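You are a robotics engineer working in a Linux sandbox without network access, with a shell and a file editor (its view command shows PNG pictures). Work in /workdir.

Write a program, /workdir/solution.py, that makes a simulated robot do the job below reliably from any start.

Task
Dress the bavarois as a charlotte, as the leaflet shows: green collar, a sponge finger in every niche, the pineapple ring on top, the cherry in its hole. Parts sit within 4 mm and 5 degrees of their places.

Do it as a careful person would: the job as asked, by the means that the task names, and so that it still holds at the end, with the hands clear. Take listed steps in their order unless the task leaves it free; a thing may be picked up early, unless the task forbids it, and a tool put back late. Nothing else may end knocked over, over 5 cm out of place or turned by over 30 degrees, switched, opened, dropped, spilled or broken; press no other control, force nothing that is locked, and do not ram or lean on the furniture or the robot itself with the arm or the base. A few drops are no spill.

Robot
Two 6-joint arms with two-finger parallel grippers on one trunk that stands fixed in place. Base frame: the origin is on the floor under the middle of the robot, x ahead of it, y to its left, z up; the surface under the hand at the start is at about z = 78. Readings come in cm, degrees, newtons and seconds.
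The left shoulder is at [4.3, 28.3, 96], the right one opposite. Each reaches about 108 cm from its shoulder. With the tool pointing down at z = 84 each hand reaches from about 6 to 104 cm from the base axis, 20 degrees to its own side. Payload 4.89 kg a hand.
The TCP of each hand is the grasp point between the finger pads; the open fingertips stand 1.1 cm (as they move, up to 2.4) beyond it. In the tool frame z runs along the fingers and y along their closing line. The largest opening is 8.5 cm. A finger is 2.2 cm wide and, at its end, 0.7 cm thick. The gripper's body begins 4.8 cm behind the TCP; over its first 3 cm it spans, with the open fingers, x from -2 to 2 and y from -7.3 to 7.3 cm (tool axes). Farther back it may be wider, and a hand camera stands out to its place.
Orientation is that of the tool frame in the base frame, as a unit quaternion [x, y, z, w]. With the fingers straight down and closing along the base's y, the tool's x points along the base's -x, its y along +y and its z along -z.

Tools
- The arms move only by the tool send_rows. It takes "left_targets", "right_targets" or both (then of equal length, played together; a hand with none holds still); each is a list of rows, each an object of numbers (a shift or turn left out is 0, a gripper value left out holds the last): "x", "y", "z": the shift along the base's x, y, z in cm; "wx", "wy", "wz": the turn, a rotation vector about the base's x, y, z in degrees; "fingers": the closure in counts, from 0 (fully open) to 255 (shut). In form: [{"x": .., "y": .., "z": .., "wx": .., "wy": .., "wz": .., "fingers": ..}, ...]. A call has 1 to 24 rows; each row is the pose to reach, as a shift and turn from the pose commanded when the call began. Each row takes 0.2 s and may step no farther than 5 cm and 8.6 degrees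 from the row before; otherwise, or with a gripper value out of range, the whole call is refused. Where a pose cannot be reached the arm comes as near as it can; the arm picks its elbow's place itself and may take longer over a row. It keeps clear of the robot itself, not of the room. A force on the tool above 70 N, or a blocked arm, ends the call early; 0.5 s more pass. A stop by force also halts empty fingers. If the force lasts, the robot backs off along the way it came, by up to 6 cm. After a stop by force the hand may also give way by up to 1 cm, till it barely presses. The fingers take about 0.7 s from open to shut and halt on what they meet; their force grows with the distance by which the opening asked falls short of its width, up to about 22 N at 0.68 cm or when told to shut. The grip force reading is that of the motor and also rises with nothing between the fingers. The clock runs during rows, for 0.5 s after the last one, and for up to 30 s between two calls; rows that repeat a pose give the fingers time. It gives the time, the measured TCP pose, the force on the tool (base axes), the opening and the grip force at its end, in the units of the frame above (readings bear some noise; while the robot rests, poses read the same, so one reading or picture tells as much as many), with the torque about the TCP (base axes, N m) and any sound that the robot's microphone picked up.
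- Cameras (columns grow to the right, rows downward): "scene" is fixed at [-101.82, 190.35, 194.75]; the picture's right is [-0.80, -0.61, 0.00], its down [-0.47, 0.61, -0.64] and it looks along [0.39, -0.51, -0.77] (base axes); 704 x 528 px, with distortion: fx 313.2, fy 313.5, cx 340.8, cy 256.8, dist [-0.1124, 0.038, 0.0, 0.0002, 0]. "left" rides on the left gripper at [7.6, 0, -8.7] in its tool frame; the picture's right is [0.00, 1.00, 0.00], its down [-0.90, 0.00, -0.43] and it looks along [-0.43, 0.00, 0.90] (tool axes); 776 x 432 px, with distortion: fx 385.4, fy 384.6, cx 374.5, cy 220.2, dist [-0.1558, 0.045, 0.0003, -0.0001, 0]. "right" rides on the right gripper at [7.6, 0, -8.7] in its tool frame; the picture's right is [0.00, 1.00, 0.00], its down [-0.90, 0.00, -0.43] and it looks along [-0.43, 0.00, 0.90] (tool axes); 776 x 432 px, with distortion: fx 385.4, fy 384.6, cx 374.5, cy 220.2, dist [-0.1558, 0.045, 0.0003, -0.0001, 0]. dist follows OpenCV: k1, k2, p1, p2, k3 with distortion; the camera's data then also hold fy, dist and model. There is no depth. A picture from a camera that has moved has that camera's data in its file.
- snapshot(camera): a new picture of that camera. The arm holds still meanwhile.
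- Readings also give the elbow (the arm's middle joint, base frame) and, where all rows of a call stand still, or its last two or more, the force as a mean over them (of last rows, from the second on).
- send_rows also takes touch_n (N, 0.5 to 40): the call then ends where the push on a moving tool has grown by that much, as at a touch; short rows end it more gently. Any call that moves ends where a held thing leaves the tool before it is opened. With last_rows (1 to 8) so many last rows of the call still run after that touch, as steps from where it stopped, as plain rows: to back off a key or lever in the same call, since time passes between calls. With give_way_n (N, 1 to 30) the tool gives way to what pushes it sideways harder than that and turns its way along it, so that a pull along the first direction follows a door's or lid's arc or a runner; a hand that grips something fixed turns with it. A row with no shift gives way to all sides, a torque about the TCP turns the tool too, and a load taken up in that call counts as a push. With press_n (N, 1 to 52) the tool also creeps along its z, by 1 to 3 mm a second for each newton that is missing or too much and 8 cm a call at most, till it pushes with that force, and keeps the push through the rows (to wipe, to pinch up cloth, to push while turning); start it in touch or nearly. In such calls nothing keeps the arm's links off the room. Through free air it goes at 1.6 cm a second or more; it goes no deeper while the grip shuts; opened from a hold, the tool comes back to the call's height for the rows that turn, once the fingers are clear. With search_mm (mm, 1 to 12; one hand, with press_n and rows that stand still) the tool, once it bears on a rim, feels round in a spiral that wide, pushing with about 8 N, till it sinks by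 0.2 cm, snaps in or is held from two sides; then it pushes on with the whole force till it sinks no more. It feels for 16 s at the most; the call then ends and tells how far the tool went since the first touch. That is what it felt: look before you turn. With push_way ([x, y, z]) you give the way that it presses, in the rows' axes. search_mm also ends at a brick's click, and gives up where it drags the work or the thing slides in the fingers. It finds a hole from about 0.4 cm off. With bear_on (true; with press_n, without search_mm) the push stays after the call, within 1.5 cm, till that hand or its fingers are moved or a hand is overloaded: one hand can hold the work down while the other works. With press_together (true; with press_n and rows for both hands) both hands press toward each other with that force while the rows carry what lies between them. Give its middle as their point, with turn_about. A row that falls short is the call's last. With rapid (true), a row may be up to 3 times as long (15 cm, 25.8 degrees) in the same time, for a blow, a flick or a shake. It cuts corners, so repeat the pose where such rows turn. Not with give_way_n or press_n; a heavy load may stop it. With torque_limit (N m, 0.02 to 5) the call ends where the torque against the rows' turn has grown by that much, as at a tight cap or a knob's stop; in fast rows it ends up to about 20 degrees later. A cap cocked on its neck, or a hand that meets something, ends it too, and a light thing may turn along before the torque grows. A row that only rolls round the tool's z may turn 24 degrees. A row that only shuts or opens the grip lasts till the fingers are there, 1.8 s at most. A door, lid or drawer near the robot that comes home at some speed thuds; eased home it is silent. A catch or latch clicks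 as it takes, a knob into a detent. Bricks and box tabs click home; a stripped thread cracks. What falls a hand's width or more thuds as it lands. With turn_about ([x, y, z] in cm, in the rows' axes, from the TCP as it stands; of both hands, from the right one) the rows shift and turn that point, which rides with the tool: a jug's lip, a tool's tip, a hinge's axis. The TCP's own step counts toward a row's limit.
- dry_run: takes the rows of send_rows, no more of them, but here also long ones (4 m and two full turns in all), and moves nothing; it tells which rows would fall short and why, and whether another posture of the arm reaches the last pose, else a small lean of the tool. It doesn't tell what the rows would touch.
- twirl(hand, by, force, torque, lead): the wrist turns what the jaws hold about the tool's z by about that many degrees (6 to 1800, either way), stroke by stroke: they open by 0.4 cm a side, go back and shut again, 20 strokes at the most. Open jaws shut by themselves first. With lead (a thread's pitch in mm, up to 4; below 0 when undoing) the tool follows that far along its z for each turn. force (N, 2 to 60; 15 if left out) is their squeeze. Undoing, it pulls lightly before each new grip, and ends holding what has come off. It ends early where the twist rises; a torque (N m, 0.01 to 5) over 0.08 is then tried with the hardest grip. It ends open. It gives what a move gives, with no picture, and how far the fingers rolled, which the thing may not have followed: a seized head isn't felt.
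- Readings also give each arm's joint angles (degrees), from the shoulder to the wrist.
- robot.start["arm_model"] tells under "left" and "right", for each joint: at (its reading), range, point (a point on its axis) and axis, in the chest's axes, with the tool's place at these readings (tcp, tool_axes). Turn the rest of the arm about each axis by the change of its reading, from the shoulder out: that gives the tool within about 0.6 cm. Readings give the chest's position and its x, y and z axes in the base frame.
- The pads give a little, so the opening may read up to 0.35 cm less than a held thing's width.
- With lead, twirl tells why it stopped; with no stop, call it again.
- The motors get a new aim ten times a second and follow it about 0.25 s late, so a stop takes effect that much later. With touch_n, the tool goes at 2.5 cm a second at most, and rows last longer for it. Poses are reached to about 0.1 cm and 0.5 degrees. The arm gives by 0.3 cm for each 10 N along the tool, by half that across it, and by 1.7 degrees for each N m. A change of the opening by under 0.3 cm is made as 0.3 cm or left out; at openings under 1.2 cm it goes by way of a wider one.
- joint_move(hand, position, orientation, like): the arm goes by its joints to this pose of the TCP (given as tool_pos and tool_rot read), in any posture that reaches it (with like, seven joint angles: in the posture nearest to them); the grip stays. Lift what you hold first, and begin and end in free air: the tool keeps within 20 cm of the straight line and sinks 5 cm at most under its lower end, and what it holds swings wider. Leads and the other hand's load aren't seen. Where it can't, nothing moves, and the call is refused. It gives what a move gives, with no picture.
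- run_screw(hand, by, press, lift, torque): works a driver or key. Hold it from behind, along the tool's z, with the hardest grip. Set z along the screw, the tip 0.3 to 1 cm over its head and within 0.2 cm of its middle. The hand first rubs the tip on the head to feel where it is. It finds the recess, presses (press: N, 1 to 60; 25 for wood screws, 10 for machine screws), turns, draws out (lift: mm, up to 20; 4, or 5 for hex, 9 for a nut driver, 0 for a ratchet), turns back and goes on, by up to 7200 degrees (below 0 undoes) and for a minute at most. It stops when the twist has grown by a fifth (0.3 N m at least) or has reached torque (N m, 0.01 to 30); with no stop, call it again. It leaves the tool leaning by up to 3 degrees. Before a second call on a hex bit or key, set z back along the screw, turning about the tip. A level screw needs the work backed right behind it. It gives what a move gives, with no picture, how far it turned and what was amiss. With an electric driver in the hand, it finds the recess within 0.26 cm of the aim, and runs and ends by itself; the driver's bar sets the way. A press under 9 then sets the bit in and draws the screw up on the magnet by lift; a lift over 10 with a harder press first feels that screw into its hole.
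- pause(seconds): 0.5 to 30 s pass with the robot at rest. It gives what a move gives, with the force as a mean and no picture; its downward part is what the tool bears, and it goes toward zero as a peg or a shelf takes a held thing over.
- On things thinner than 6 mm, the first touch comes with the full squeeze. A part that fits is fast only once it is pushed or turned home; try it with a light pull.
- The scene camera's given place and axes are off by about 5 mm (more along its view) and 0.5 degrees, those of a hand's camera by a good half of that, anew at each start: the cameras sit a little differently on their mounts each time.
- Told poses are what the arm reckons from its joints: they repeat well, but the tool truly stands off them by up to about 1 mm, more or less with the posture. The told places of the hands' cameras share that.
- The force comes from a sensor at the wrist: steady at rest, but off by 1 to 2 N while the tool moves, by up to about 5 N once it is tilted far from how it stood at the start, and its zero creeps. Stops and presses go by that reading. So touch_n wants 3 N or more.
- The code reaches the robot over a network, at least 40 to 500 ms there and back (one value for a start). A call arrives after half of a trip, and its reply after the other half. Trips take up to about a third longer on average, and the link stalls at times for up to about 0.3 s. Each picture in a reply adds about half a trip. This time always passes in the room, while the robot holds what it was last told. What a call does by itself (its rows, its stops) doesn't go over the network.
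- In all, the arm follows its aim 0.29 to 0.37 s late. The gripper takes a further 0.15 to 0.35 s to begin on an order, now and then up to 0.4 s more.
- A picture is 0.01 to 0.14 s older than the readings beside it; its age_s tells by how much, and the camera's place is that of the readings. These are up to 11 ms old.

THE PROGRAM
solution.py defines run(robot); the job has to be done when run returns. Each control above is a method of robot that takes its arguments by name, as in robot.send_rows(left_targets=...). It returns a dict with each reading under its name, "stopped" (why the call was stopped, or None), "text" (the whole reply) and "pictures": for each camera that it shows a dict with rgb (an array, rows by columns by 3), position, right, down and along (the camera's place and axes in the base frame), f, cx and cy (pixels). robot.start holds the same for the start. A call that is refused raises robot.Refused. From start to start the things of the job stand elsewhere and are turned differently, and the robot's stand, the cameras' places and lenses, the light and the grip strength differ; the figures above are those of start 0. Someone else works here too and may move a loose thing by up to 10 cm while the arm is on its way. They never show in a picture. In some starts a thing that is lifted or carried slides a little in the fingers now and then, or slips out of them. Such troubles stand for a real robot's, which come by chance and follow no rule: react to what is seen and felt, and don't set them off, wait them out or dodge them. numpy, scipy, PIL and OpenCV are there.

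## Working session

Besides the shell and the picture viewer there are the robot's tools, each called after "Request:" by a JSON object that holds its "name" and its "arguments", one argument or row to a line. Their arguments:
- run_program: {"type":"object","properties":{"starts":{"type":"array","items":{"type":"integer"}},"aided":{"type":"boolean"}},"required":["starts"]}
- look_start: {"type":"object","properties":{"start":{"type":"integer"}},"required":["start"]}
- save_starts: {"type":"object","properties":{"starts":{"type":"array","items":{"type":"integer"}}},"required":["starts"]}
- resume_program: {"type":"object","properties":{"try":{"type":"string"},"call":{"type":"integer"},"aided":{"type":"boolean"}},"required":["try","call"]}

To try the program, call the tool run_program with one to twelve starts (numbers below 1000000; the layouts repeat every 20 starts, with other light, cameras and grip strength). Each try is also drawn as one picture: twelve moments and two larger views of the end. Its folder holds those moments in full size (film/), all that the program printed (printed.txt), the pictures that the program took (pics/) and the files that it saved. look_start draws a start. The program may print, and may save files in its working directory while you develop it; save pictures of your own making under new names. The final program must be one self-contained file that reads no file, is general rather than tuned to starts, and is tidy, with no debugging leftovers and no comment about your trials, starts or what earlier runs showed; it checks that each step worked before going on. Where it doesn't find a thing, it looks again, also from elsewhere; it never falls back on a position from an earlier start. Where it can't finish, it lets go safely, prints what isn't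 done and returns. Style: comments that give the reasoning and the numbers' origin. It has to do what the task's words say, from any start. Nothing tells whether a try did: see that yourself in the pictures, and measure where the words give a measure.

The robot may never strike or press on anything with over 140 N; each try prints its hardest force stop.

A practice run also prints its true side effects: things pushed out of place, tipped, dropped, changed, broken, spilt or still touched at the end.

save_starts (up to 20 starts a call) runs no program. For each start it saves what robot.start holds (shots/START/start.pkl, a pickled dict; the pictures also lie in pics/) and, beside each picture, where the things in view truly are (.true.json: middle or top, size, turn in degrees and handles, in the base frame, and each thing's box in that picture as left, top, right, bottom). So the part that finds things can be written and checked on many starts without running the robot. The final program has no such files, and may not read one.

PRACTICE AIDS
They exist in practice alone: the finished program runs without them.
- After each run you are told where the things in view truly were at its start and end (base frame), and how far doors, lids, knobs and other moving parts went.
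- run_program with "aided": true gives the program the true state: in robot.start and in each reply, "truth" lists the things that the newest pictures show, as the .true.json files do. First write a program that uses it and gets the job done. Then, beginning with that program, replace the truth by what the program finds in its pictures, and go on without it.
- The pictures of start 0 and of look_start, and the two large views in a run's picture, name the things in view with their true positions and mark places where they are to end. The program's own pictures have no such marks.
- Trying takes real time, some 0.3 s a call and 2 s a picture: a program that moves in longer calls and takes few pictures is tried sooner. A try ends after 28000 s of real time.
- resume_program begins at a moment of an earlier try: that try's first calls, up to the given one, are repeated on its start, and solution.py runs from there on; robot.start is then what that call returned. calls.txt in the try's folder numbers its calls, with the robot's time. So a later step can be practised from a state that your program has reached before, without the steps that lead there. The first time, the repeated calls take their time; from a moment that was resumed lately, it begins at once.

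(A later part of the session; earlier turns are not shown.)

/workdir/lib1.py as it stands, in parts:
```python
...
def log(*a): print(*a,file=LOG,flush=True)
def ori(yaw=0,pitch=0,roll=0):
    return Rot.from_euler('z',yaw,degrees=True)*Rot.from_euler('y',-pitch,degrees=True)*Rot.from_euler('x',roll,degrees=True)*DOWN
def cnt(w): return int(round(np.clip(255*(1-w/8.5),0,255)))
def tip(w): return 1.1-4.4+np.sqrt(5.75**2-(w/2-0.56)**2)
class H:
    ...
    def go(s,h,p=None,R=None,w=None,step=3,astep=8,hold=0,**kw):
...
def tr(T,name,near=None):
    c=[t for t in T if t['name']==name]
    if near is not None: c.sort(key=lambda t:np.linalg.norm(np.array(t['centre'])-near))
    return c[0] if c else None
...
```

```bash
cd /workdir; grep -v '^go' runs/006_start11/log.txt
```

```text
A 2.4:2.44/0.0(0.8) 1.1:1.18/1.9(1.3)~1.18/1.6
A 2.4:2.37/0.1(1.3) 1.1:1.18/4.2(1.2)~1.18/3.7
A 2.4:2.37/0.1(1.2) 1.1:1.18/4.3(1.3)~1.18/4.6
A 2.4:2.37/0.1(1.2) 1.1:1.18/4.5(1.3)~1.18/3.9
B 2.4:2.37/0.1(1.3) 1.45:1.48/0.1(1.2) 1.1:1.18/4.6(1.5)~1.18/3.8
B 2.4:2.37/0.1(1.3) 1.45:1.48/0.0(1.0) 1.1:1.18/4.5(1.4)~1.18/4.0
B 2.4:2.37/0.1(1.2) 1.45:1.48/0.1(1.3) 1.1:1.18/4.2(1.4)~1.18/4.4
B 2.4:2.37/0.1(1.4) 1.45:1.48/0.0(1.0) 1.1:1.18/4.7(1.5)~1.18/4.3
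C 1.6:1.55/0.0(1.3) 1.05:1.18/4.3(1.2)~1.18/4.5
C 1.6:1.55/0.0(1.2) 1.05:1.18/4.5(1.3)~1.18/4.5
C 1.6:1.55/0.0(1.3) 1.05:1.18/5.0(1.0)~1.18/4.1
C 1.6:1.55/0.0(1.1) 1.05:1.18/4.4(1.2)~1.18/4.4
D 2.4:2.37/0.0(1.2) 1.05:1.18/4.9(1.4)~1.18/4.1
D 2.4:2.37/0.0(1.2) 1.05:1.18/4.2(1.7)~1.18/4.4
D 2.4:2.37/0.0(1.1) 1.05:1.18/4.9(1.6)~1.18/4.6
D 2.4:2.37/0.0(1.2) 1.05:1.18/4.6(1.7)~1.18/4.4
E 2.4:2.37/0.1(1.2) 1.0:1.18/9.2(1.3)~1.18/9.3
E 2.4:2.44/0.1(1.3) 1.0:1.18/17.8(1.4)~1.18/18.0
E 2.4:2.41/0.1(1.2) 1.0:1.18/5.9(1.4)~1.18/6.3
E 2.4:2.37/0.1(1.2) 1.0:1.18/9.6(1.3)~1.18/9.6
F 1.5:1.55/0.0(1.5) 1.15:1.18/1.7(1.4)~1.18/1.6
F 1.5:1.48/0.0(1.4) 1.15:1.18/0.2(1.4)~1.18/0.3
F 1.5:1.48/0.0(1.4) 1.15:1.18/0.2(1.5)~1.18/0.4
F 1.5:1.48/0.0(1.5) 1.15:1.18/0.1(1.4)~1.18/0.1
B 3.6:3.63/0.0(0.8) 2.4:2.44/0.1(1.3) 2.05:2.11/1.7(1.2)~2.11/1.8
B 3.6:3.55/0.1(1.2) 2.4:2.37/0.1(1.3) 2.05:2.11/1.1(1.4)~2.11/1.0
B 3.6:3.59/0.0(1.3) 2.4:2.41/0.0(1.2) 2.05:2.07/2.3(1.5)~2.07/2.7
B 3.6:3.63/0.0(1.2) 2.4:2.37/0.1(1.3) 2.05:2.11/0.8(1.5)~2.11/1.8
C 2.5:2.48/0.0(1.1) 2.0:2.07/2.8(1.0)~2.07/2.5
C 2.5:2.55/0.0(1.2) 2.0:2.07/3.9(1.3)~2.07/3.3
C 2.5:2.52/0.1(1.3) 2.0:2.04/0.0(2.0!)~2.04/0.0
C 2.5:2.55/0.1(1.2) 2.0:2.04/0.1(1.1)~2.04/0.0
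A 3.6:3.63/0.0(0.9) 2.05:2.04/0.0(1.4)~2.04/0.1
A 3.6:3.63/0.1(1.2) 2.05:2.04/0.2(1.4)~2.04/0.0
A 3.6:3.63/0.0(1.4) 2.05:2.04/0.0(1.5)~2.04/0.0
A 3.6:3.63/0.0(1.3) 2.05:2.04/0.1(1.2)~2.04/0.0
E 3.6:3.63/0.1(0.9) 1.9:1.96/0.2(1.3)~1.96/0.0
E 3.6:3.63/0.0(1.2) 1.9:1.96/0.0(1.3)~1.96/0.1
E 3.6:3.63/0.1(1.3) 1.9:1.96/0.0(1.4)~1.96/0.1
E 3.6:3.63/0.0(1.0) 1.9:1.96/0.0(1.2)~1.96/0.1
G 3.6:3.63/0.1(1.0) 1.9:1.96/0.0(1.6)~1.96/0.1
G 3.6:3.63/0.0(1.3) 1.9:1.96/0.1(1.8)~1.96/0.0
G 3.6:3.63/0.0(1.4) 1.9:1.96/0.1(1.7)~1.96/0.0
G 3.6:3.63/0.0(1.3) 1.9:1.96/0.2(1.4)~1.96/0.0
```

```bash
cd /workdir; cat > ex6.py <<'E'
def run(robot):
    h=H(robot); T=robot.start['truth']
    def f(hand,ws,shift=0):
        t=h.last['time_s']; L=h.last=robot.send_rows(**{hand+'_targets':[{'fingers':cnt(w),'z':shift} for w in ws]})
        return f"{L[hand+'_width']}/{L[hand+'_finger_force']}({L['time_s']-t:.1f}{'!' if L['stopped'] else ''})"
    R='right'
    for a,b in ((3.6,1.9),(2.4,2.05)):
        out=[]
        for k in range(30): f(R,[a]); out.append(f(R,[b]))
        log('air',a,b,*out)
    P=np.array(tr(T,'pineapple ring')['centre']); g=np.array([0,0,-0.4+tip(7.4)])
    h.go(R,P+g+[0,0,12],w=8.5); h.go(R,P+g,step=2)
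    for a,b in ((7.5,7.15),(8.5,7.15),(8.5,7.0)):
        out=[]
        for k in range(20):
            f(R,[a]); out.append(f(R,[b]))
            if h.last['stopped']: out.append('>'+f(R,[b]))
        log('ring',a,b,*out)
    f(R,[8.5]); h.go(R,P+g+[0,0,12]);
    P=np.array(tr(T,'cocktail cherry')['centre']); g=np.array([0,0,-0.35+tip(2.2)])
    h.go(R,P+g+[0,0,12],w=3.6); h.go(R,P+g,step=2)
    for a,b in ((2.4,2.07),(3.6,2.07),(2.35,2.0)):
        out=[]
        for k in range(20):
            f(R,[a]); out.append(f(R,[b]))
            if h.last['stopped']: out.append('>'+f(R,[b]))
        log('cherry',a,b,*out)
E
cat lib1.py ex6.py > solution.py
```

```text
(no output)
```

Request:
{"name": "run_program", "arguments": {
  "starts": [11],
  "aided": true
}}

```text
start 11: the program ran to its end; ended at 486 s after 366 calls; force stops 0; side effects: charlotte cherry broken; picture: runs/007_start11/film.png
truly, at the start (base frame, cm): bavarois dish middle [63.7, -16.2, 81.4], turned -81.0 degrees; sponge finger middle [56.1, 16.6, 83.0], turned -87.0 degrees; sponge finger middle [56.4, 12.0, 83.0], turned -87.0 degrees; sponge finger middle [56.6, 7.4, 83.0], turned -87.0 degrees; sponge finger middle [56.9, 2.8, 83.0], turned -87.0 degrees; sponge finger middle [57.1, -1.7, 83.0], turned -87.0 degrees; sponge finger middle [61.7, 16.9, 83.0], turned -87.0 degrees; sponge finger middle [62.0, 12.3, 83.0], turned -87.0 degrees; sponge finger middle [62.2, 7.7, 83.0], turned -87.0 degrees; sponge finger middle [62.5, 3.2, 83.0], turned -87.0 degrees; sponge finger middle [62.7, -1.4, 83.0], turned -87.0 degrees; green collar middle [64.2, -52.3, 80.1], turned 107.0 degrees; pineapple ring middle [55.4, -33.5, 79.6], turned 169.0 degrees; cocktail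 cherry middle [48.1, -17.2, 79.0], turned 50.0 degrees; biscuit holder middle [59.4, 7.6, 79.5], turned -87.0 degrees; kitchen scale tare button middle [75.4, 11.5, 79.9], slid to -0.0 (shut 0.0, open 0.2)
truly, at the end (base frame, cm): bavarois dish middle [63.7, -16.2, 81.4], turned -81.0 degrees; sponge finger middle [56.1, 16.6, 83.0], turned -87.0 degrees; sponge finger middle [56.4, 12.0, 83.0], turned -87.0 degrees; sponge finger middle [56.6, 7.4, 83.0], turned -87.0 degrees; sponge finger middle [56.9, 2.8, 83.0], turned -87.0 degrees; sponge finger middle [57.1, -1.7, 83.0], turned -87.0 degrees; sponge finger middle [61.7, 16.9, 83.0], turned -87.0 degrees; sponge finger middle [62.0, 12.3, 83.0], turned -87.0 degrees; sponge finger middle [62.2, 7.7, 83.0], turned -87.0 degrees; sponge finger middle [62.5, 3.2, 83.0], turned -87.0 degrees; sponge finger middle [62.7, -1.4, 83.0], turned -87.0 degrees; green collar middle [64.2, -52.3, 80.1], turned 107.0 degrees; pineapple ring middle [55.4, -33.5, 79.6], turned 165.0 degrees; cocktail cherry middle [48.1, -17.2, 79.0], turned 48.0 degrees; biscuit holder middle [59.4, 7.6, 79.5], turned -87.0 degrees; garnish board middle [59.1, -44.9, 78.5], turned -100.0 degrees
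truly, parts that move: kitchen scale tare button slides from 0 (shut) to 2 (open) mm: -0 at the start, -0 to -0 on the way, -0 at the end
```

```bash
cd /workdir; grep -v '^go' runs/007_start11/log.txt
```

```text
air 3.6 1.9 1.89/0.1(1.2) 1.89/0.1(1.2) 1.89/0.0(1.3) 1.89/0.1(1.5) 1.89/0.0(1.3) 1.89/0.1(1.3) 1.89/0.1(1.2) 1.89/0.1(1.2) 1.89/0.2(1.2) 1.89/0.1(1.2) 1.89/0.1(1.3) 1.89/0.0(1.3) 1.89/0.1(1.3) 1.89/0.1(1.3) 1.89/0.1(1.2) 1.89/0.1(1.2) 1.89/0.0(1.4) 1.89/0.0(1.2) 1.89/0.1(1.2) 1.89/0.0(1.0) 1.89/0.2(1.3) 1.92/0.1(1.3) 1.92/0.1(1.3) 1.92/0.0(1.5) 1.92/0.1(1.2) 1.92/0.1(1.2) 1.92/0.1(1.4) 1.92/0.1(1.2) 1.92/0.1(1.3) 1.92/0.0(1.3)
air 2.4 2.05 2.0/0.1(1.5) 2.0/0.0(1.5) 2.0/0.1(1.4) 2.0/0.1(1.4) 2.0/0.0(1.4) 2.0/0.1(1.4) 2.0/0.1(1.4) 2.0/0.0(1.5) 2.0/0.1(1.5) 2.0/0.1(1.5) 2.0/0.1(1.4) 2.0/0.1(1.4) 2.0/0.0(1.4) 2.0/0.1(1.4) 2.0/0.0(1.4) 2.0/0.1(1.5) 2.0/0.1(1.5) 2.0/0.0(1.4) 2.0/0.1(1.4) 2.0/0.1(1.4) 2.0/0.0(1.5) 2.0/0.1(1.5) 2.0/0.0(1.5) 2.0/0.0(1.4) 2.0/0.1(1.4) 2.0/0.0(1.4) 2.0/0.1(1.4) 2.0/0.1(1.5) 2.0/0.1(1.5) 2.0/0.0(1.5)
ring 7.5 7.15 7.25/0.0(1.4) 7.22/1.2(1.4) 7.22/1.5(1.4) 7.25/1.1(1.5) 7.25/0.2(1.5) 7.25/0.1(1.4) 7.25/0.1(1.4) 7.22/2.1(1.5) 7.22/1.0(1.5) 7.25/1.7(1.4) 7.25/0.1(1.4) 7.25/0.0(1.4) 7.25/0.1(1.4) 7.25/0.1(1.4) 7.25/0.0(1.5) 7.25/0.1(1.5) 7.25/0.1(1.5) 7.25/0.1(1.5) 7.25/0.1(1.4) 7.25/0.0(1.4)
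ring 8.5 7.15 7.25/0.0(1.2) 7.25/0.1(1.0) 7.25/0.0(1.1) 7.25/0.0(1.3) 7.25/0.0(1.3) 7.25/0.1(1.2) 7.25/0.1(1.3) 7.25/0.1(1.3) 7.25/0.2(1.3) 7.25/0.0(1.2) 7.25/0.1(1.2) 7.25/0.1(1.2) 7.25/0.0(1.2) 7.25/0.0(1.3) 7.25/0.0(1.3) 7.25/0.0(1.3) 7.25/0.0(1.3) 7.25/0.1(1.2) 7.25/0.1(1.2) 7.25/0.1(1.4)
ring 8.5 7.0 7.07/2.1(1.2) 7.07/2.0(1.2) 7.07/1.9(1.3) 7.07/1.8(1.3) 7.07/2.0(1.3) 7.07/1.9(1.4) 7.07/2.1(1.2) 7.07/2.1(1.2) 7.07/1.7(1.2) 7.07/1.4(1.3) 7.07/2.0(1.3) 7.07/1.6(1.3) 7.07/2.1(1.3) 7.07/1.9(1.2) 7.07/1.7(1.2) 7.07/1.7(1.2) 7.07/2.2(1.2) 7.07/1.3(1.2) 7.07/1.2(1.3) 7.07/1.5(1.3)
cherry 2.4 2.07 2.11/0.8(1.4) 2.07/2.0(1.4) 2.11/1.1(1.4) 2.11/0.5(1.4) 2.11/0.0(1.5) 2.07/2.1(1.5) 2.11/0.8(1.5) 2.11/0.8(1.5) 2.11/0.5(1.5) 2.07/1.6(1.4) 2.11/0.4(1.4) 2.11/1.0(1.4) 2.11/0.1(1.4) 2.07/1.9(1.5) 2.11/1.1(1.5) 2.11/1.4(1.5) 2.11/0.7(1.5) 2.07/1.5(1.4) 2.11/1.0(1.4) 2.11/0.4(1.4)
cherry 3.6 2.07 2.11/0.4(1.2) 2.07/1.9(1.2) 2.11/1.2(1.3) 2.11/0.1(1.3) 2.11/0.4(1.3) 2.07/1.7(1.2) 2.11/1.6(1.2) 2.11/1.2(1.4) 2.11/0.4(1.4) 2.11/0.0(1.3) 2.07/2.1(1.3) 2.11/1.3(1.3) 2.11/0.9(1.3) 2.11/0.0(1.2) 2.11/0.3(1.2) 2.07/1.4(1.2) 2.11/1.4(1.2) 2.11/1.2(1.2) 2.11/0.4(1.3) 2.11/0.5(1.3)
cherry 2.35 2.0 1.78/30.2(1.1) 1.96/0.0(1.4) 1.96/0.1(1.4) 1.96/0.0(1.4) 1.96/0.0(1.4) 1.96/0.0(1.4) 1.96/0.1(1.5) 1.96/0.1(1.5) 1.96/0.0(1.5) 1.96/0.0(1.5) 1.96/0.0(1.5) 1.96/0.0(1.4) 1.96/0.1(1.4) 1.96/0.0(1.6) 1.96/0.0(1.4) 1.96/0.0(1.4) 1.96/0.0(1.4) 1.96/0.0(1.4) 1.96/0.0(1.4) 1.96/0.0(1.5)
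```

```bash
cd /workdir; cat > ex7.py <<'E'
def run(robot):
    h=H(robot); T=robot.start['truth']
    def f(hand,c):
        t=h.last['time_s']; L=h.last=robot.send_rows(**{hand+'_targets':[{'fingers':int(c)}]})
        return f"{c}:{L[hand+'_width']}/{L[hand+'_finger_force']}({L['time_s']-t:.1f}{'!' if L['stopped'] else ''})"
    def sweep(hand,op,cs,name,lim=13):
        out=[]
        for c in cs:
            f(hand,op); out.append(f(hand,c))
            if h.last['stopped'] or h.last[hand+'_finger_force']>lim:
                L=h.last=robot.pause(seconds=0.6); out.append(f"~{L[hand+'_width']}/{L[hand+'_finger_force']}"); break
        f(hand,op); log(name,*out)
    R='right'
    log('max',f(R,255),f('left',255))
    P=np.array(tr(T,'pineapple ring')['centre']); g=np.array([0,0,-0.4+tip(7.4)])
    for yaw in (0,54):
        h.go(R,P+g+[0,0,12],ori(yaw),w=8.5); h.go(R,P+g,step=2,touch_n=5)
        sweep(R,10,range(38,56),'ring'); h.go(R,P+g+[0,0,12],w=8.5)
    P=np.array(tr(T,'cocktail cherry')['centre']); g=np.array([0,0,-0.35+tip(2.2)])
    h.go(R,P+g+[0,0,12],ori(),w=3.6); h.go(R,P+g,step=2,touch_n=5)
    sweep(R,165,range(189,206),'cherry'); h.go(R,P+g+[0,0,14]); h.go(R,[42,-36,104])
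    L='left'
    for k in (2,3):
        fi=[t for t in T if t['name']=='sponge finger'][k]; P=np.array(fi['centre']); g=np.array([0,0,4.25-1.8+tip(1.2)])
        h.go(L,P+g+[0,0,8],ori(fi['yaw']),w=2.4); h.go(L,P+g,step=1.5)
        sweep(L,195,range(218,232),'sponge'); h.go(L,P+g+[0,0,8])
E
cat lib1.py ex7.py > solution.py
```

```text
(no output)
```

Request:
{"name": "run_program", "arguments": {
  "starts": [11,12,21],
  "aided": true
}}

```text
start 11: the program ran to its end; ended at 207 s after 146 calls; force stops 0; side effects: sponge finger broken; charlotte cherry broken; picture: runs/008_start11/film.png
truly, at the start (base frame, cm): bavarois dish middle [63.7, -16.2, 81.4], turned -81.0 degrees; sponge finger middle [56.1, 16.6, 83.0], turned -87.0 degrees; sponge finger middle [56.4, 12.0, 83.0], turned -87.0 degrees; sponge finger middle [56.6, 7.4, 83.0], turned -87.0 degrees; sponge finger middle [56.9, 2.8, 83.0], turned -87.0 degrees; sponge finger middle [57.1, -1.7, 83.0], turned -87.0 degrees; sponge finger middle [61.7, 16.9, 83.0], turned -87.0 degrees; sponge finger middle [62.0, 12.3, 83.0], turned -87.0 degrees; sponge finger middle [62.2, 7.7, 83.0], turned -87.0 degrees; sponge finger middle [62.5, 3.2, 83.0], turned -87.0 degrees; sponge finger middle [62.7, -1.4, 83.0], turned -87.0 degrees; green collar middle [64.2, -52.3, 80.1], turned 107.0 degrees; pineapple ring middle [55.4, -33.5, 79.6], turned 169.0 degrees; cocktail cherry middle [48.1, -17.2, 79.0], turned 50.0 degrees; biscuit holder middle [59.4, 7.6, 79.5], turned -87.0 degrees; kitchen scale tare button middle [75.4, 11.5, 79.9], slid to -0.0 (shut 0.0, open 0.2)
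truly, at the end (base frame, cm): bavarois dish middle [63.7, -16.2, 81.4], turned -81.0 degrees; sponge finger middle [56.1, 16.6, 83.0], turned -87.0 degrees; sponge finger middle [56.4, 12.0, 83.0], turned -87.0 degrees; sponge finger middle [56.7, 7.4, 83.0], turned -87.0 degrees; sponge finger middle [793.7, -6670.2, -5995.8], turned -87.0 degrees; sponge finger middle [57.1, -1.7, 83.0], turned -87.0 degrees; sponge finger middle [61.7, 16.9, 83.0], turned -87.0 degrees; sponge finger middle [62.0, 12.3, 83.0], turned -87.0 degrees; sponge finger middle [62.2, 7.7, 83.0], turned -87.0 degrees; sponge finger middle [62.5, 3.2, 83.0], turned -87.0 degrees; sponge finger middle [62.7, -1.4, 83.0], turned -87.0 degrees; green collar middle [64.2, -52.3, 80.1], turned 107.0 degrees; pineapple ring middle [55.4, -33.5, 79.6], turned 165.0 degrees; cocktail cherry middle [48.1, -17.2, 79.0], turned 50.0 degrees; biscuit holder middle [59.4, 7.6, 79.5], turned -87.0 degrees; kitchen scale tare button middle [75.4, 11.5, 79.9], slid to -0.0 (shut 0.0, open 0.2)
truly, parts that move: kitchen scale tare button slides from 0 (shut) to 2 (open) mm: -0 at the start, -0 to -0 on the way, -0 at the end

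start 12: the program ran to its end; ended at 302 s after 172 calls; force stops 0; side effects: none; picture: runs/008_start12/film.png
truly, at the start (base frame, cm): bavarois dish middle [62.2, -10.0, 81.4], turned -88.0 degrees; sponge finger middle [56.7, 21.7, 83.0], turned -90.0 degrees; sponge finger middle [56.7, 17.1, 83.0], turned -90.0 degrees; sponge finger middle [56.7, 12.5, 83.0], turned -90.0 degrees; sponge finger middle [56.7, 7.9, 83.0], turned -90.0 degrees; sponge finger middle [56.7, 3.3, 83.0], turned -90.0 degrees; sponge finger middle [62.3, 21.7, 83.0], turned -90.0 degrees; sponge finger middle [62.3, 17.1, 83.0], turned -90.0 degrees; sponge finger middle [62.3, 12.5, 83.0], turned -90.0 degrees; sponge finger middle [62.3, 7.9, 83.0], turned -90.0 degrees; sponge finger middle [62.3, 3.3, 83.0], turned -90.0 degrees; green collar middle [65.5, -54.2, 79.8], turned -178.0 degrees; pineapple ring middle [67.3, -38.8, 79.6], turned -21.0 degrees; cocktail cherry middle [48.8, -8.1, 79.0], turned -101.0 degrees; biscuit holder middle [59.5, 12.5, 79.5], turned -90.0 degrees; kitchen scale tare button middle [75.4, 16.5, 79.9], slid to -0.0 (shut 0.0, open 0.2)
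truly, at the end (base frame, cm): bavarois dish middle [62.2, -10.0, 81.4], turned -88.0 degrees; sponge finger middle [56.7, 21.7, 83.0], turned -90.0 degrees; sponge finger middle [56.7, 17.1, 83.0], turned -90.0 degrees; sponge finger middle [56.8, 12.5, 83.0], turned -90.0 degrees; sponge finger middle [56.6, 7.9, 83.0], turned -90.0 degrees; sponge finger middle [56.7, 3.3, 83.0], turned -90.0 degrees; sponge finger middle [62.3, 21.7, 83.0], turned -90.0 degrees; sponge finger middle [62.3, 17.1, 83.0], turned -90.0 degrees; sponge finger middle [62.3, 12.5, 83.0], turned -90.0 degrees; sponge finger middle [62.3, 7.9, 83.0], turned -90.0 degrees; sponge finger middle [62.3, 3.3, 83.0], turned -90.0 degrees; green collar middle [65.5, -54.2, 79.8], turned -178.0 degrees; pineapple ring middle [67.3, -38.7, 79.6], turned -20.0 degrees; cocktail cherry middle [48.8, -8.0, 79.0], turned -101.0 degrees; biscuit holder middle [59.5, 12.5, 79.5], turned -90.0 degrees; kitchen scale tare button middle [75.4, 16.5, 79.9], slid to -0.0 (shut 0.0, open 0.2)
truly, parts that move: kitchen scale tare button slides from 0 (shut) to 2 (open) mm: -0 at the start, -0 to -0 on the way, -0 at the end

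start 21: the program ran to its end; ended at 208 s after 127 calls; force stops 0; side effects: none; picture: runs/008_start21/film.png
truly, at the start (base frame, cm): bavarois dish middle [63.7, -2.9, 81.4], turned -93.0 degrees; sponge finger middle [57.4, 31.6, 83.0], turned -95.0 degrees; sponge finger middle [57.0, 27.0, 83.0], turned -95.0 degrees; sponge finger middle [56.6, 22.5, 83.0], turned -95.0 degrees; sponge finger middle [56.2, 17.9, 83.0], turned -95.0 degrees; sponge finger middle [55.8, 13.3, 83.0], turned -95.0 degrees; sponge finger middle [62.9, 31.2, 83.0], turned -95.0 degrees; sponge finger middle [62.6, 26.6, 83.0], turned -95.0 degrees; sponge finger middle [62.2, 22.0, 83.0], turned -95.0 degrees; sponge finger middle [61.8, 17.4, 83.0], turned -95.0 degrees; sponge finger middle [61.4, 12.8, 83.0], turned -95.0 degrees; green collar middle [56.5, -42.1, 80.1], turned -37.0 degrees; pineapple ring middle [62.6, -21.7, 79.6], turned -96.0 degrees; cocktail cherry middle [46.2, 2.8, 79.0], turned -44.0 degrees; garnish board middle [58.2, -30.1, 78.5], turned -96.0 degrees; biscuit holder middle [59.4, 22.2, 79.5], turned -95.0 degrees
truly, at the end (base frame, cm): bavarois dish middle [63.7, -2.9, 81.4], turned -93.0 degrees; sponge finger middle [57.4, 31.6, 83.0], turned -95.0 degrees; sponge finger middle [57.0, 27.0, 83.0], turned -95.0 degrees; sponge finger middle [56.6, 22.5, 83.0], turned -95.0 degrees; sponge finger middle [56.2, 17.9, 83.0], turned -95.0 degrees; sponge finger middle [55.8, 13.3, 83.0], turned -95.0 degrees; sponge finger middle [62.9, 31.2, 83.0], turned -95.0 degrees; sponge finger middle [62.6, 26.6, 83.0], turned -95.0 degrees; sponge finger middle [62.2, 22.0, 83.0], turned -95.0 degrees; sponge finger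 middle [61.8, 17.4, 83.0], turned -95.0 degrees; sponge finger middle [61.4, 12.8, 83.0], turned -95.0 degrees; green collar middle [56.5, -42.1, 80.1], turned -37.0 degrees; pineapple ring middle [62.6, -21.7, 79.6], turned -96.0 degrees; cocktail cherry middle [46.2, 2.7, 79.0], turned -44.0 degrees; biscuit holder middle [59.4, 22.2, 79.5], turned -95.0 degrees; kitchen scale tare button middle [75.4, 26.5, 79.9], slid to -0.0 (shut 0.0, open 0.2)
truly, parts that move: kitchen scale tare button slides from 0 (shut) to 2 (open) mm: -0 at the start, -0 to -0 on the way, -0 at the end
```

```bash
cd /workdir; for d in runs/008_*; do echo $d; grep -v '^go' $d/log.txt; done
```

```text
runs/008_start11
max 255:0.0/36.2(1.7) 255:0.0/36.4(1.8)
ring 38:7.25/0.3(1.3) 39:7.25/0.2(1.1) 40:7.22/1.3(1.3) 41:7.22/0.5(1.2) 42:7.18/1.4(1.2) 43:7.07/0.2(1.8!) ~7.07/0.0
ring 38:7.29/0.0(1.2) 39:7.25/0.8(1.2) 40:7.25/1.4(1.0) 41:7.18/1.0(1.3) 42:7.03/4.3(1.1) 43:7.03/4.3(1.5) 44:7.07/3.3(1.3) 45:7.07/3.2(1.2) 46:7.07/3.8(1.2) 47:7.07/4.5(1.4) 48:7.03/3.8(1.2) 49:6.99/5.5(2.1) 50:6.99/5.3(1.2) 51:6.96/6.6(1.2) 52:6.96/6.5(2.1) 53:6.96/7.0(1.4) 54:6.92/8.1(1.3) 55:6.92/8.4(1.3)
cherry 189:2.26/0.0(1.3) 190:2.15/0.0(1.2) 191:2.15/0.1(1.2) 192:2.15/0.0(1.2) 193:2.11/1.3(1.2) 194:2.11/0.8(1.2) 195:2.07/2.3(1.3) 196:2.07/3.0(1.3) 197:2.07/3.9(1.3) 198:2.07/4.4(1.2) 199:1.92/0.6(2.0) 200:1.89/0.0(1.2) 201:1.78/0.1(1.2) 202:1.78/0.0(1.2) 203:1.78/0.0(1.3) 204:1.7/0.6(1.3) 205:1.7/0.8(1.3)
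sponge 218:1.18/0.2(1.5) 219:1.18/0.1(1.2) 220:1.18/0.1(1.0) 221:1.18/3.3(1.2) 222:1.18/4.1(1.2) 223:1.18/4.5(1.0) 224:1.18/18.1(1.3) ~1.18/17.7
sponge 218:1.18/0.1(1.0) 219:1.18/0.1(1.2) 220:1.18/2.4(1.2) 221:1.18/0.8(1.2) 222:1.18/3.1(1.2) 223:1.18/3.7(1.2) 224:1.18/4.5(1.1) 225:1.18/9.1(1.3) 226:1.18/11.1(1.3) 227:1.18/11.2(1.2) 228:1.18/11.3(1.4) 229:0.89/4.8(1.9!) ~0.81/0.1
runs/008_start12
max 255:0.0/18.8(1.9) 255:0.0/18.5(2.1)
ring 38:7.28/1.0(1.5) 39:7.32/0.8(1.4) 40:7.24/1.4(2.0) 41:7.24/0.8(1.5) 42:7.21/1.6(1.5) 43:7.21/2.2(1.4) 44:6.84/0.1(2.4) 45:7.16/2.9(1.6) 46:7.12/3.4(2.8) 47:7.0/7.8(2.3) 48:7.12/4.1(1.5) 49:7.08/4.1(1.6) 50:7.04/5.1(2.4) 51:7.04/5.9(2.2) 52:7.04/6.5(2.2) 53:7.04/6.2(1.8) 54:7.0/6.8(1.5) 55:6.96/7.4(1.5)
ring 38:7.24/0.2(1.6) 39:7.24/0.0(1.7) 40:7.24/0.1(1.6) 41:7.21/1.0(1.6) 42:7.16/1.6(1.6) 43:7.12/1.7(1.5) 44:7.12/1.5(1.3) 45:7.08/1.0(1.6) 46:7.08/2.2(1.6) 47:7.08/2.2(1.6) 48:7.44/2.3(2.6!) ~7.04/3.0
cherry 189:2.24/0.1(1.5) 190:2.16/0.0(1.6) 191:2.16/0.0(1.6) 192:2.12/0.7(1.6) 193:2.12/0.5(1.6) 194:2.12/1.5(1.6) 195:2.08/2.0(1.6) 196:2.08/1.8(1.4) 197:2.08/2.0(1.6) 198:2.04/8.2(1.6) 199:2.0/2.7(1.6) 200:1.96/2.6(3.0) 201:1.96/2.3(1.7) 202:1.93/3.6(1.5) 203:1.93/4.1(1.6) 204:1.93/4.1(1.6) 205:1.93/6.0(1.6)
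sponge 218:1.2/0.5(1.6) 219:1.2/0.1(1.3) 220:1.2/0.1(1.6) 221:1.2/1.2(1.7) 222:1.2/2.4(1.6) 223:1.2/1.7(1.4) 224:1.2/8.7(1.8) 225:1.2/8.6(1.8) 226:1.2/6.0(1.5) 227:1.2/6.8(2.3) 228:1.2/9.8(1.6) 229:1.2/9.6(1.5) 230:1.2/9.4(1.5) 231:1.2/9.8(1.8)
sponge 218:1.24/0.0(1.4) 219:1.24/0.0(1.6) 220:1.2/1.1(1.3) 221:1.2/2.1(1.3) 222:1.2/2.1(1.4) 223:1.2/1.8(1.6) 224:1.2/8.9(1.5) 225:1.2/9.4(1.7) 226:1.2/5.6(1.8) 227:1.2/6.6(2.3) 228:1.2/8.8(2.3) 229:1.2/9.4(1.6) 230:1.2/10.6(2.0) 231:1.2/10.0(1.5)
runs/008_start21
max 255:0.0/18.4(1.6) 255:0.0/18.7(2.1)
ring 38:7.32/1.1(1.4) 39:7.29/0.7(1.2) 40:7.29/1.8(1.4) 41:7.23/2.5(1.5) 42:7.32/3.9(2.0!) ~7.23/2.5
ring 38:7.32/0.3(1.9!) ~7.32/0.5
cherry 189:2.16/0.1(1.4) 190:2.16/0.0(1.5) 191:2.16/0.0(1.4) 192:2.13/0.4(1.2) 193:2.13/0.0(1.4) 194:2.07/1.6(1.4) 195:2.07/1.6(1.4) 196:2.07/1.9(1.4) 197:2.07/2.4(1.4) 198:2.04/4.0(1.6) 199:2.04/3.4(1.4) 200:2.04/4.6(1.4) 201:2.04/4.4(1.5) 202:2.01/5.8(1.5) 203:2.01/6.6(1.5) 204:2.01/8.7(1.5) 205:2.01/8.8(1.5)
sponge 218:1.2/0.1(1.5) 219:1.2/0.1(1.4) 220:1.2/0.0(1.5) 221:1.2/2.1(1.5) 222:1.2/2.3(1.5) 223:1.2/10.6(1.2) 224:1.2/3.0(1.2) 225:1.2/5.0(1.4) 226:1.2/5.9(1.4) 227:1.2/6.9(2.3) 228:1.2/10.1(1.4) 229:1.2/10.5(1.4) 230:1.2/11.1(1.6) 231:1.2/11.2(1.4)
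sponge 218:1.23/0.0(1.4) 219:1.23/0.0(1.2) 220:1.2/1.1(1.4) 221:1.2/2.4(1.4) 222:1.2/2.4(1.5) 223:1.2/9.4(1.5) 224:1.2/3.4(1.4) 225:1.2/5.0(1.3) 226:1.2/5.7(1.4) 227:1.2/10.0(1.5) 228:1.2/10.4(1.5) 229:1.2/10.0(1.9) 230:1.2/9.2(1.7) 231:1.2/10.4(1.5)
```

```bash
cd /workdir && ls && cat lib1.py && cat ex4.py
```

```text
a.png
b.png
cals.pkl
dishgeo.py
ex1.py
ex2.py
ex3.py
ex4.py
ex5.py
ex6.py
ex7.py
geo.py
lib0.py
lib1.py
m0.png
m1.png
m2.png
m3.png
mont.py
pics
runs
shots
sn.py
solution.py
start0
tab.py
import numpy as np, cv2, pickle, time
from scipy.spatial.transform import Rotation as Rot
DOWN=Rot.from_quat([0,1,0,0])
LOG=open('log.txt','w')
def log(*a): print(*a,file=LOG,flush=True)
def ori(yaw=0,pitch=0,roll=0):
    return Rot.from_euler('z',yaw,degrees=True)*Rot.from_euler('y',-pitch,degrees=True)*Rot.from_euler('x',roll,degrees=True)*DOWN
def cnt(w): return int(round(np.clip(255*(1-w/8.5),0,255)))
def tip(w): return 1.1-4.4+np.sqrt(5.75**2-(w/2-0.56)**2)
class H:
    def __init__(s,robot):
        s.r=robot; s.last=robot.start; s.n=0; s.cmd={h:s.pose(h) for h in('left','right')}
    def pose(s,h):
        return np.array(s.last[h+'_tool_pos']),Rot.from_quat(s.last[h+'_tool_rot'])
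    def go(s,h,p=None,R=None,w=None,step=3,astep=8,hold=0,**kw):
        p0,R0=s.cmd[h]
        p=p0 if p is None else np.array(p,float); R=R0 if R is None else R
        d=p-p0; wv=(R*R0.inv()).as_rotvec(degrees=True)
        n=int(max(1,np.ceil(np.linalg.norm(d)/step),np.ceil(np.linalg.norm(wv)/astep)))
        if n+hold>24:
            s.go(h,p0+d/2,Rot.from_rotvec(wv/2,degrees=True)*R0,w,step,astep,0,**kw)
            if s.last['stopped']: return s.last
            return s.go(h,p,R,w,step,astep,hold,**kw)
        rows=[]
        for i in list(range(1,n+1))+[n]*hold:
            a=i/n
            row=dict(zip(('x','y','z','wx','wy','wz'),map(float,np.r_[d*a,wv*a])))
            if w is not None: row['fingers']=cnt(w)
            rows.append(row)
        L=s.last=s.r.send_rows(**{h+'_targets':rows},**kw)
        s.cmd[h]=s.pose(h) if L['stopped'] else (p,R)
        log('go',h[0],np.round(p,2),'err',np.round(L[h+'_tool_pos']-p,2),np.round((Rot.from_quat(L[h+'_tool_rot'])*R.inv()).as_rotvec(degrees=True),1),'F',L[h+'_force'],'w',w,L[h+'_width'],L[h+'_finger_force'],L['stopped'] or '',{k:v for k,v in L.items() if 'sound' in k or 'hear' in k} or '')
        return s.last
    def snap(s,h,name=None):
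        r=s.r.snapshot(camera=h)
        s.n+=1
        r['state']={k:v for k,v in s.last.items() if k not in('pictures','truth')}
        pickle.dump(r,open(f'snap_{name or s.n}.pkl','wb'))
        s.truth=r.get('truth')
        return r
def tr(T,name,near=None):
    c=[t for t in T if t['name']==name]
    if near is not None: c.sort(key=lambda t:np.linalg.norm(np.array(t['centre'])-near))
    return c[0] if c else None
def brief(t): return None if t is None else (t['name'],t['centre'],t['yaw'],t['tilt'])
def wrap(a,p=180): return (a+p/2)%p-p/2
def reach(hand,p): return np.hypot(p[0]-6,p[1]-(42 if hand=='left' else -42))
def run(robot):
    h=H(robot); W={}
    def upd(T):
        for t in T:
            if t['name'] in('bavarois dish','green collar','pineapple ring','cocktail cherry','biscuit holder'):
                o=W.get(t['name']); W[t['name']]=t
                if o and np.linalg.norm(np.array(o['centre'])-t['centre'])>0.5 and t['name']!=held[0]: log('!!MOVED',brief(o),brief(t),h.last['time_s'])
    held=[None]
    def snap(hand,n): h.snap(hand,n); upd(h.truth)
    def inhand(hand,name,tag,near=None):
        p,R=h.pose(hand); t=tr(h.last['truth'] if tag.endswith('*') else h.truth,name,p-[0,0,5])
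        if t: log('##',tag,name,R.inv().apply(np.array(t['centre'])-p).round(1),'tilt',t['tilt'],'yaw',t['yaw'],h.last[hand+'_width'],h.last[hand+'_finger_force'])
    upd(robot.start['truth']); R='right'
    def dish():
        d=W['bavarois dish']; D=np.array(d['centre']); D[2]=78; return D,d['yaw']
    h.go('left',[42,30,106])
    def approach(name,g,Rr,w,n):
        for k in range(3):
            C=np.array(W[name]['centre']); h.go(R,[*(C+g)[:2],96],Rr,w=w); h.go(R,C+g+[0,0,5]); snap(R,n)
            if np.linalg.norm(C-W[name]['centre'])<0.2: return C
    g=np.array([0,-6.9,1.1-1.1+tip(0.3)])
    C=approach('green collar',g,ori(),2.4,'c0'); held[0]='green collar'
    top=1.1
    if W['green collar']['tilt']>2: g[2]-=0.5
    h.go(R,C+g,step=1,touch_n=5); h.go(R,w=0,hold=2)
    h.go(R,C+g+[0,0,10],step=1.5); snap(R,'c1'); inhand(R,'green collar','lift')
    D,yaw=dish(); a=wrap(yaw+90,36); Rz=Rot.from_euler('z',a,degrees=True); g=Rz.apply(g)
    S=D+[0,0,2.8+1.1]
    h.go(R,S+g+[0,0,7],ori(a)); snap(R,'c2'); inhand(R,'green collar','hover')
    D,yaw=dish(); S=D+[0,0,2.8+1.1]; off=np.array(W['green collar']['centre'])-h.pose(R)[0]; g=-off
    h.go(R,S+g+[0,0,1.5],step=1,touch_n=4)
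    h.go(R,S+g+[0,-0.1,-0.3],step=0.2,touch_n=3); inhand(R,'green collar','down*')
    h.go(R,w=1.25,hold=2); h.go(R,h.cmd[R][0]+[0,-0.2,0.3]); h.go(R,h.cmd[R][0]+[0,0,11],step=1.5); snap(R,'c5'); log('##',brief(W['green collar']),brief(W['bavarois dish'])); held[0]=None
    g=np.array([0,0,-0.4+tip(7.4)]); P=approach('pineapple ring',g,ori(),8.5,'r0'); held[0]='pineapple ring'
    h.go(R,P+g,step=1,touch_n=5); h.go(R,w=7.0,hold=2)
    h.go(R,P+g+[0,0,11],step=1.5); snap(R,'r1'); inhand(R,'pineapple ring','lift')
    D,yaw=dish(); S=D+[0,0,6.9+0.6]
    h.go(R,S+g+[0,0,3]); snap(R,'r2'); inhand(R,'pineapple ring','hover'); h.go(R,S+g+[0,0,-0.2],step=0.3,touch_n=3); h.go(R,w=8.5,hold=2); h.go(R,S+g+[0,0,10],step=1.5); snap(R,'r3'); log('##',brief(W['pineapple ring']),brief(W['bavarois dish'])); held[0]=None
    park={'left':[42,32,104],'right':[42,-36,104]}
    h.go(R,park[R]); cur=None
    slots=[(i,j) for i in(-2.8,2.8) for j in(-9.2,-4.6,0,4.6,9.2)]
    def slotpos(s):
        t=W['biscuit holder']; return np.array(t['centre'])+Rot.from_euler('z',t['yaw'],degrees=True).apply([s[1],s[0],3.55])
    for k in range(10):
        D,yaw=dish(); a=wrap(yaw+90,36)-90+36*k; e=np.array([np.cos(np.radians(a)),np.sin(np.radians(a)),0]); S=D+e*5.75+[0,0,0.9+4.25]
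        L='left' if reach('left',S)<85.5 else 'right'
        if cur and cur!=L: h.go(cur,park[cur],ori())
        cur=L
        s=(min if L=='right' else max)(slots,key=lambda s:reach('right',slotpos(s))); slots.remove(s)
        g=np.array([0,0,4.25-1.8+tip(1.2)])
        for _ in range(2):
            P=slotpos(s); fy=W['biscuit holder']['yaw']; ty=wrap(a+90)
            fy=fy if ty<0 else fy+180
            h.go(L,P+g+[0,0,10],ori(fy),w=2.4); h.go(L,P+g+[0,0,5]); snap(L,f'f{k}0')
            if np.linalg.norm(P-slotpos(s))<0.2: break
        log('## pre',P.round(1),brief(tr(h.truth,'sponge finger',P)))
        h.go(L,P+g,step=1.5,touch_n=5); h.go(L,w=1.0,hold=2)
        h.go(L,P+g+[0,0,10],step=1.5); inhand(L,'sponge finger','lift*')
        h.go(L,S+g+[0,0,9.8],ori(ty)); snap(L,f'f{k}2'); inhand(L,'sponge finger','hover')
        h.go(L,S+g+[0,0,2.8],step=1,touch_n=4); inhand(L,'sponge finger','low*')
        if not h.last['stopped']: h.go(L,S+g+[0,0,-0.4],step=0.3,touch_n=3)
        inhand(L,'sponge finger','down*')
        h.go(L,w=1.7,hold=2); h.go(L,S+g+[0,0,3],step=1); h.go(L,S+g+[0,0,9.8]); snap(L,f'f{k}5'); t=tr(h.truth,'sponge finger',S); log('## put',k,L,(np.array(t['centre'])-S).round(1),round(wrap(t['yaw']-ty)),t['tilt'],t['foot_top_z'],brief(W['bavarois dish']))
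    if cur=='left': h.go(cur,park[cur],ori())
    g=np.array([0,0,-0.35+tip(2.2)]); P=approach('cocktail cherry',g,ori(),3.6,'k0'); held[0]='cocktail cherry'
    h.go(R,P+g,step=1,touch_n=5); h.go(R,w=1.9,hold=2)
    h.go(R,P+g+[0,0,12],step=1.5); snap(R,'k1'); inhand(R,'cocktail cherry','lift')
    D,yaw=dish(); S=D+[0,0,6.9+1]
    h.go(R,S+g+[0,0,5]); snap(R,'k2'); inhand(R,'cocktail cherry','hover'); h.go(R,S+g+[0,0,0.3],step=0.3,touch_n=3); h.go(R,w=3,hold=2); h.go(R,S+g+[0,0,7],step=1.5); snap(R,'k4'); log('##',brief(W['cocktail cherry']),brief(W['bavarois dish']))
```

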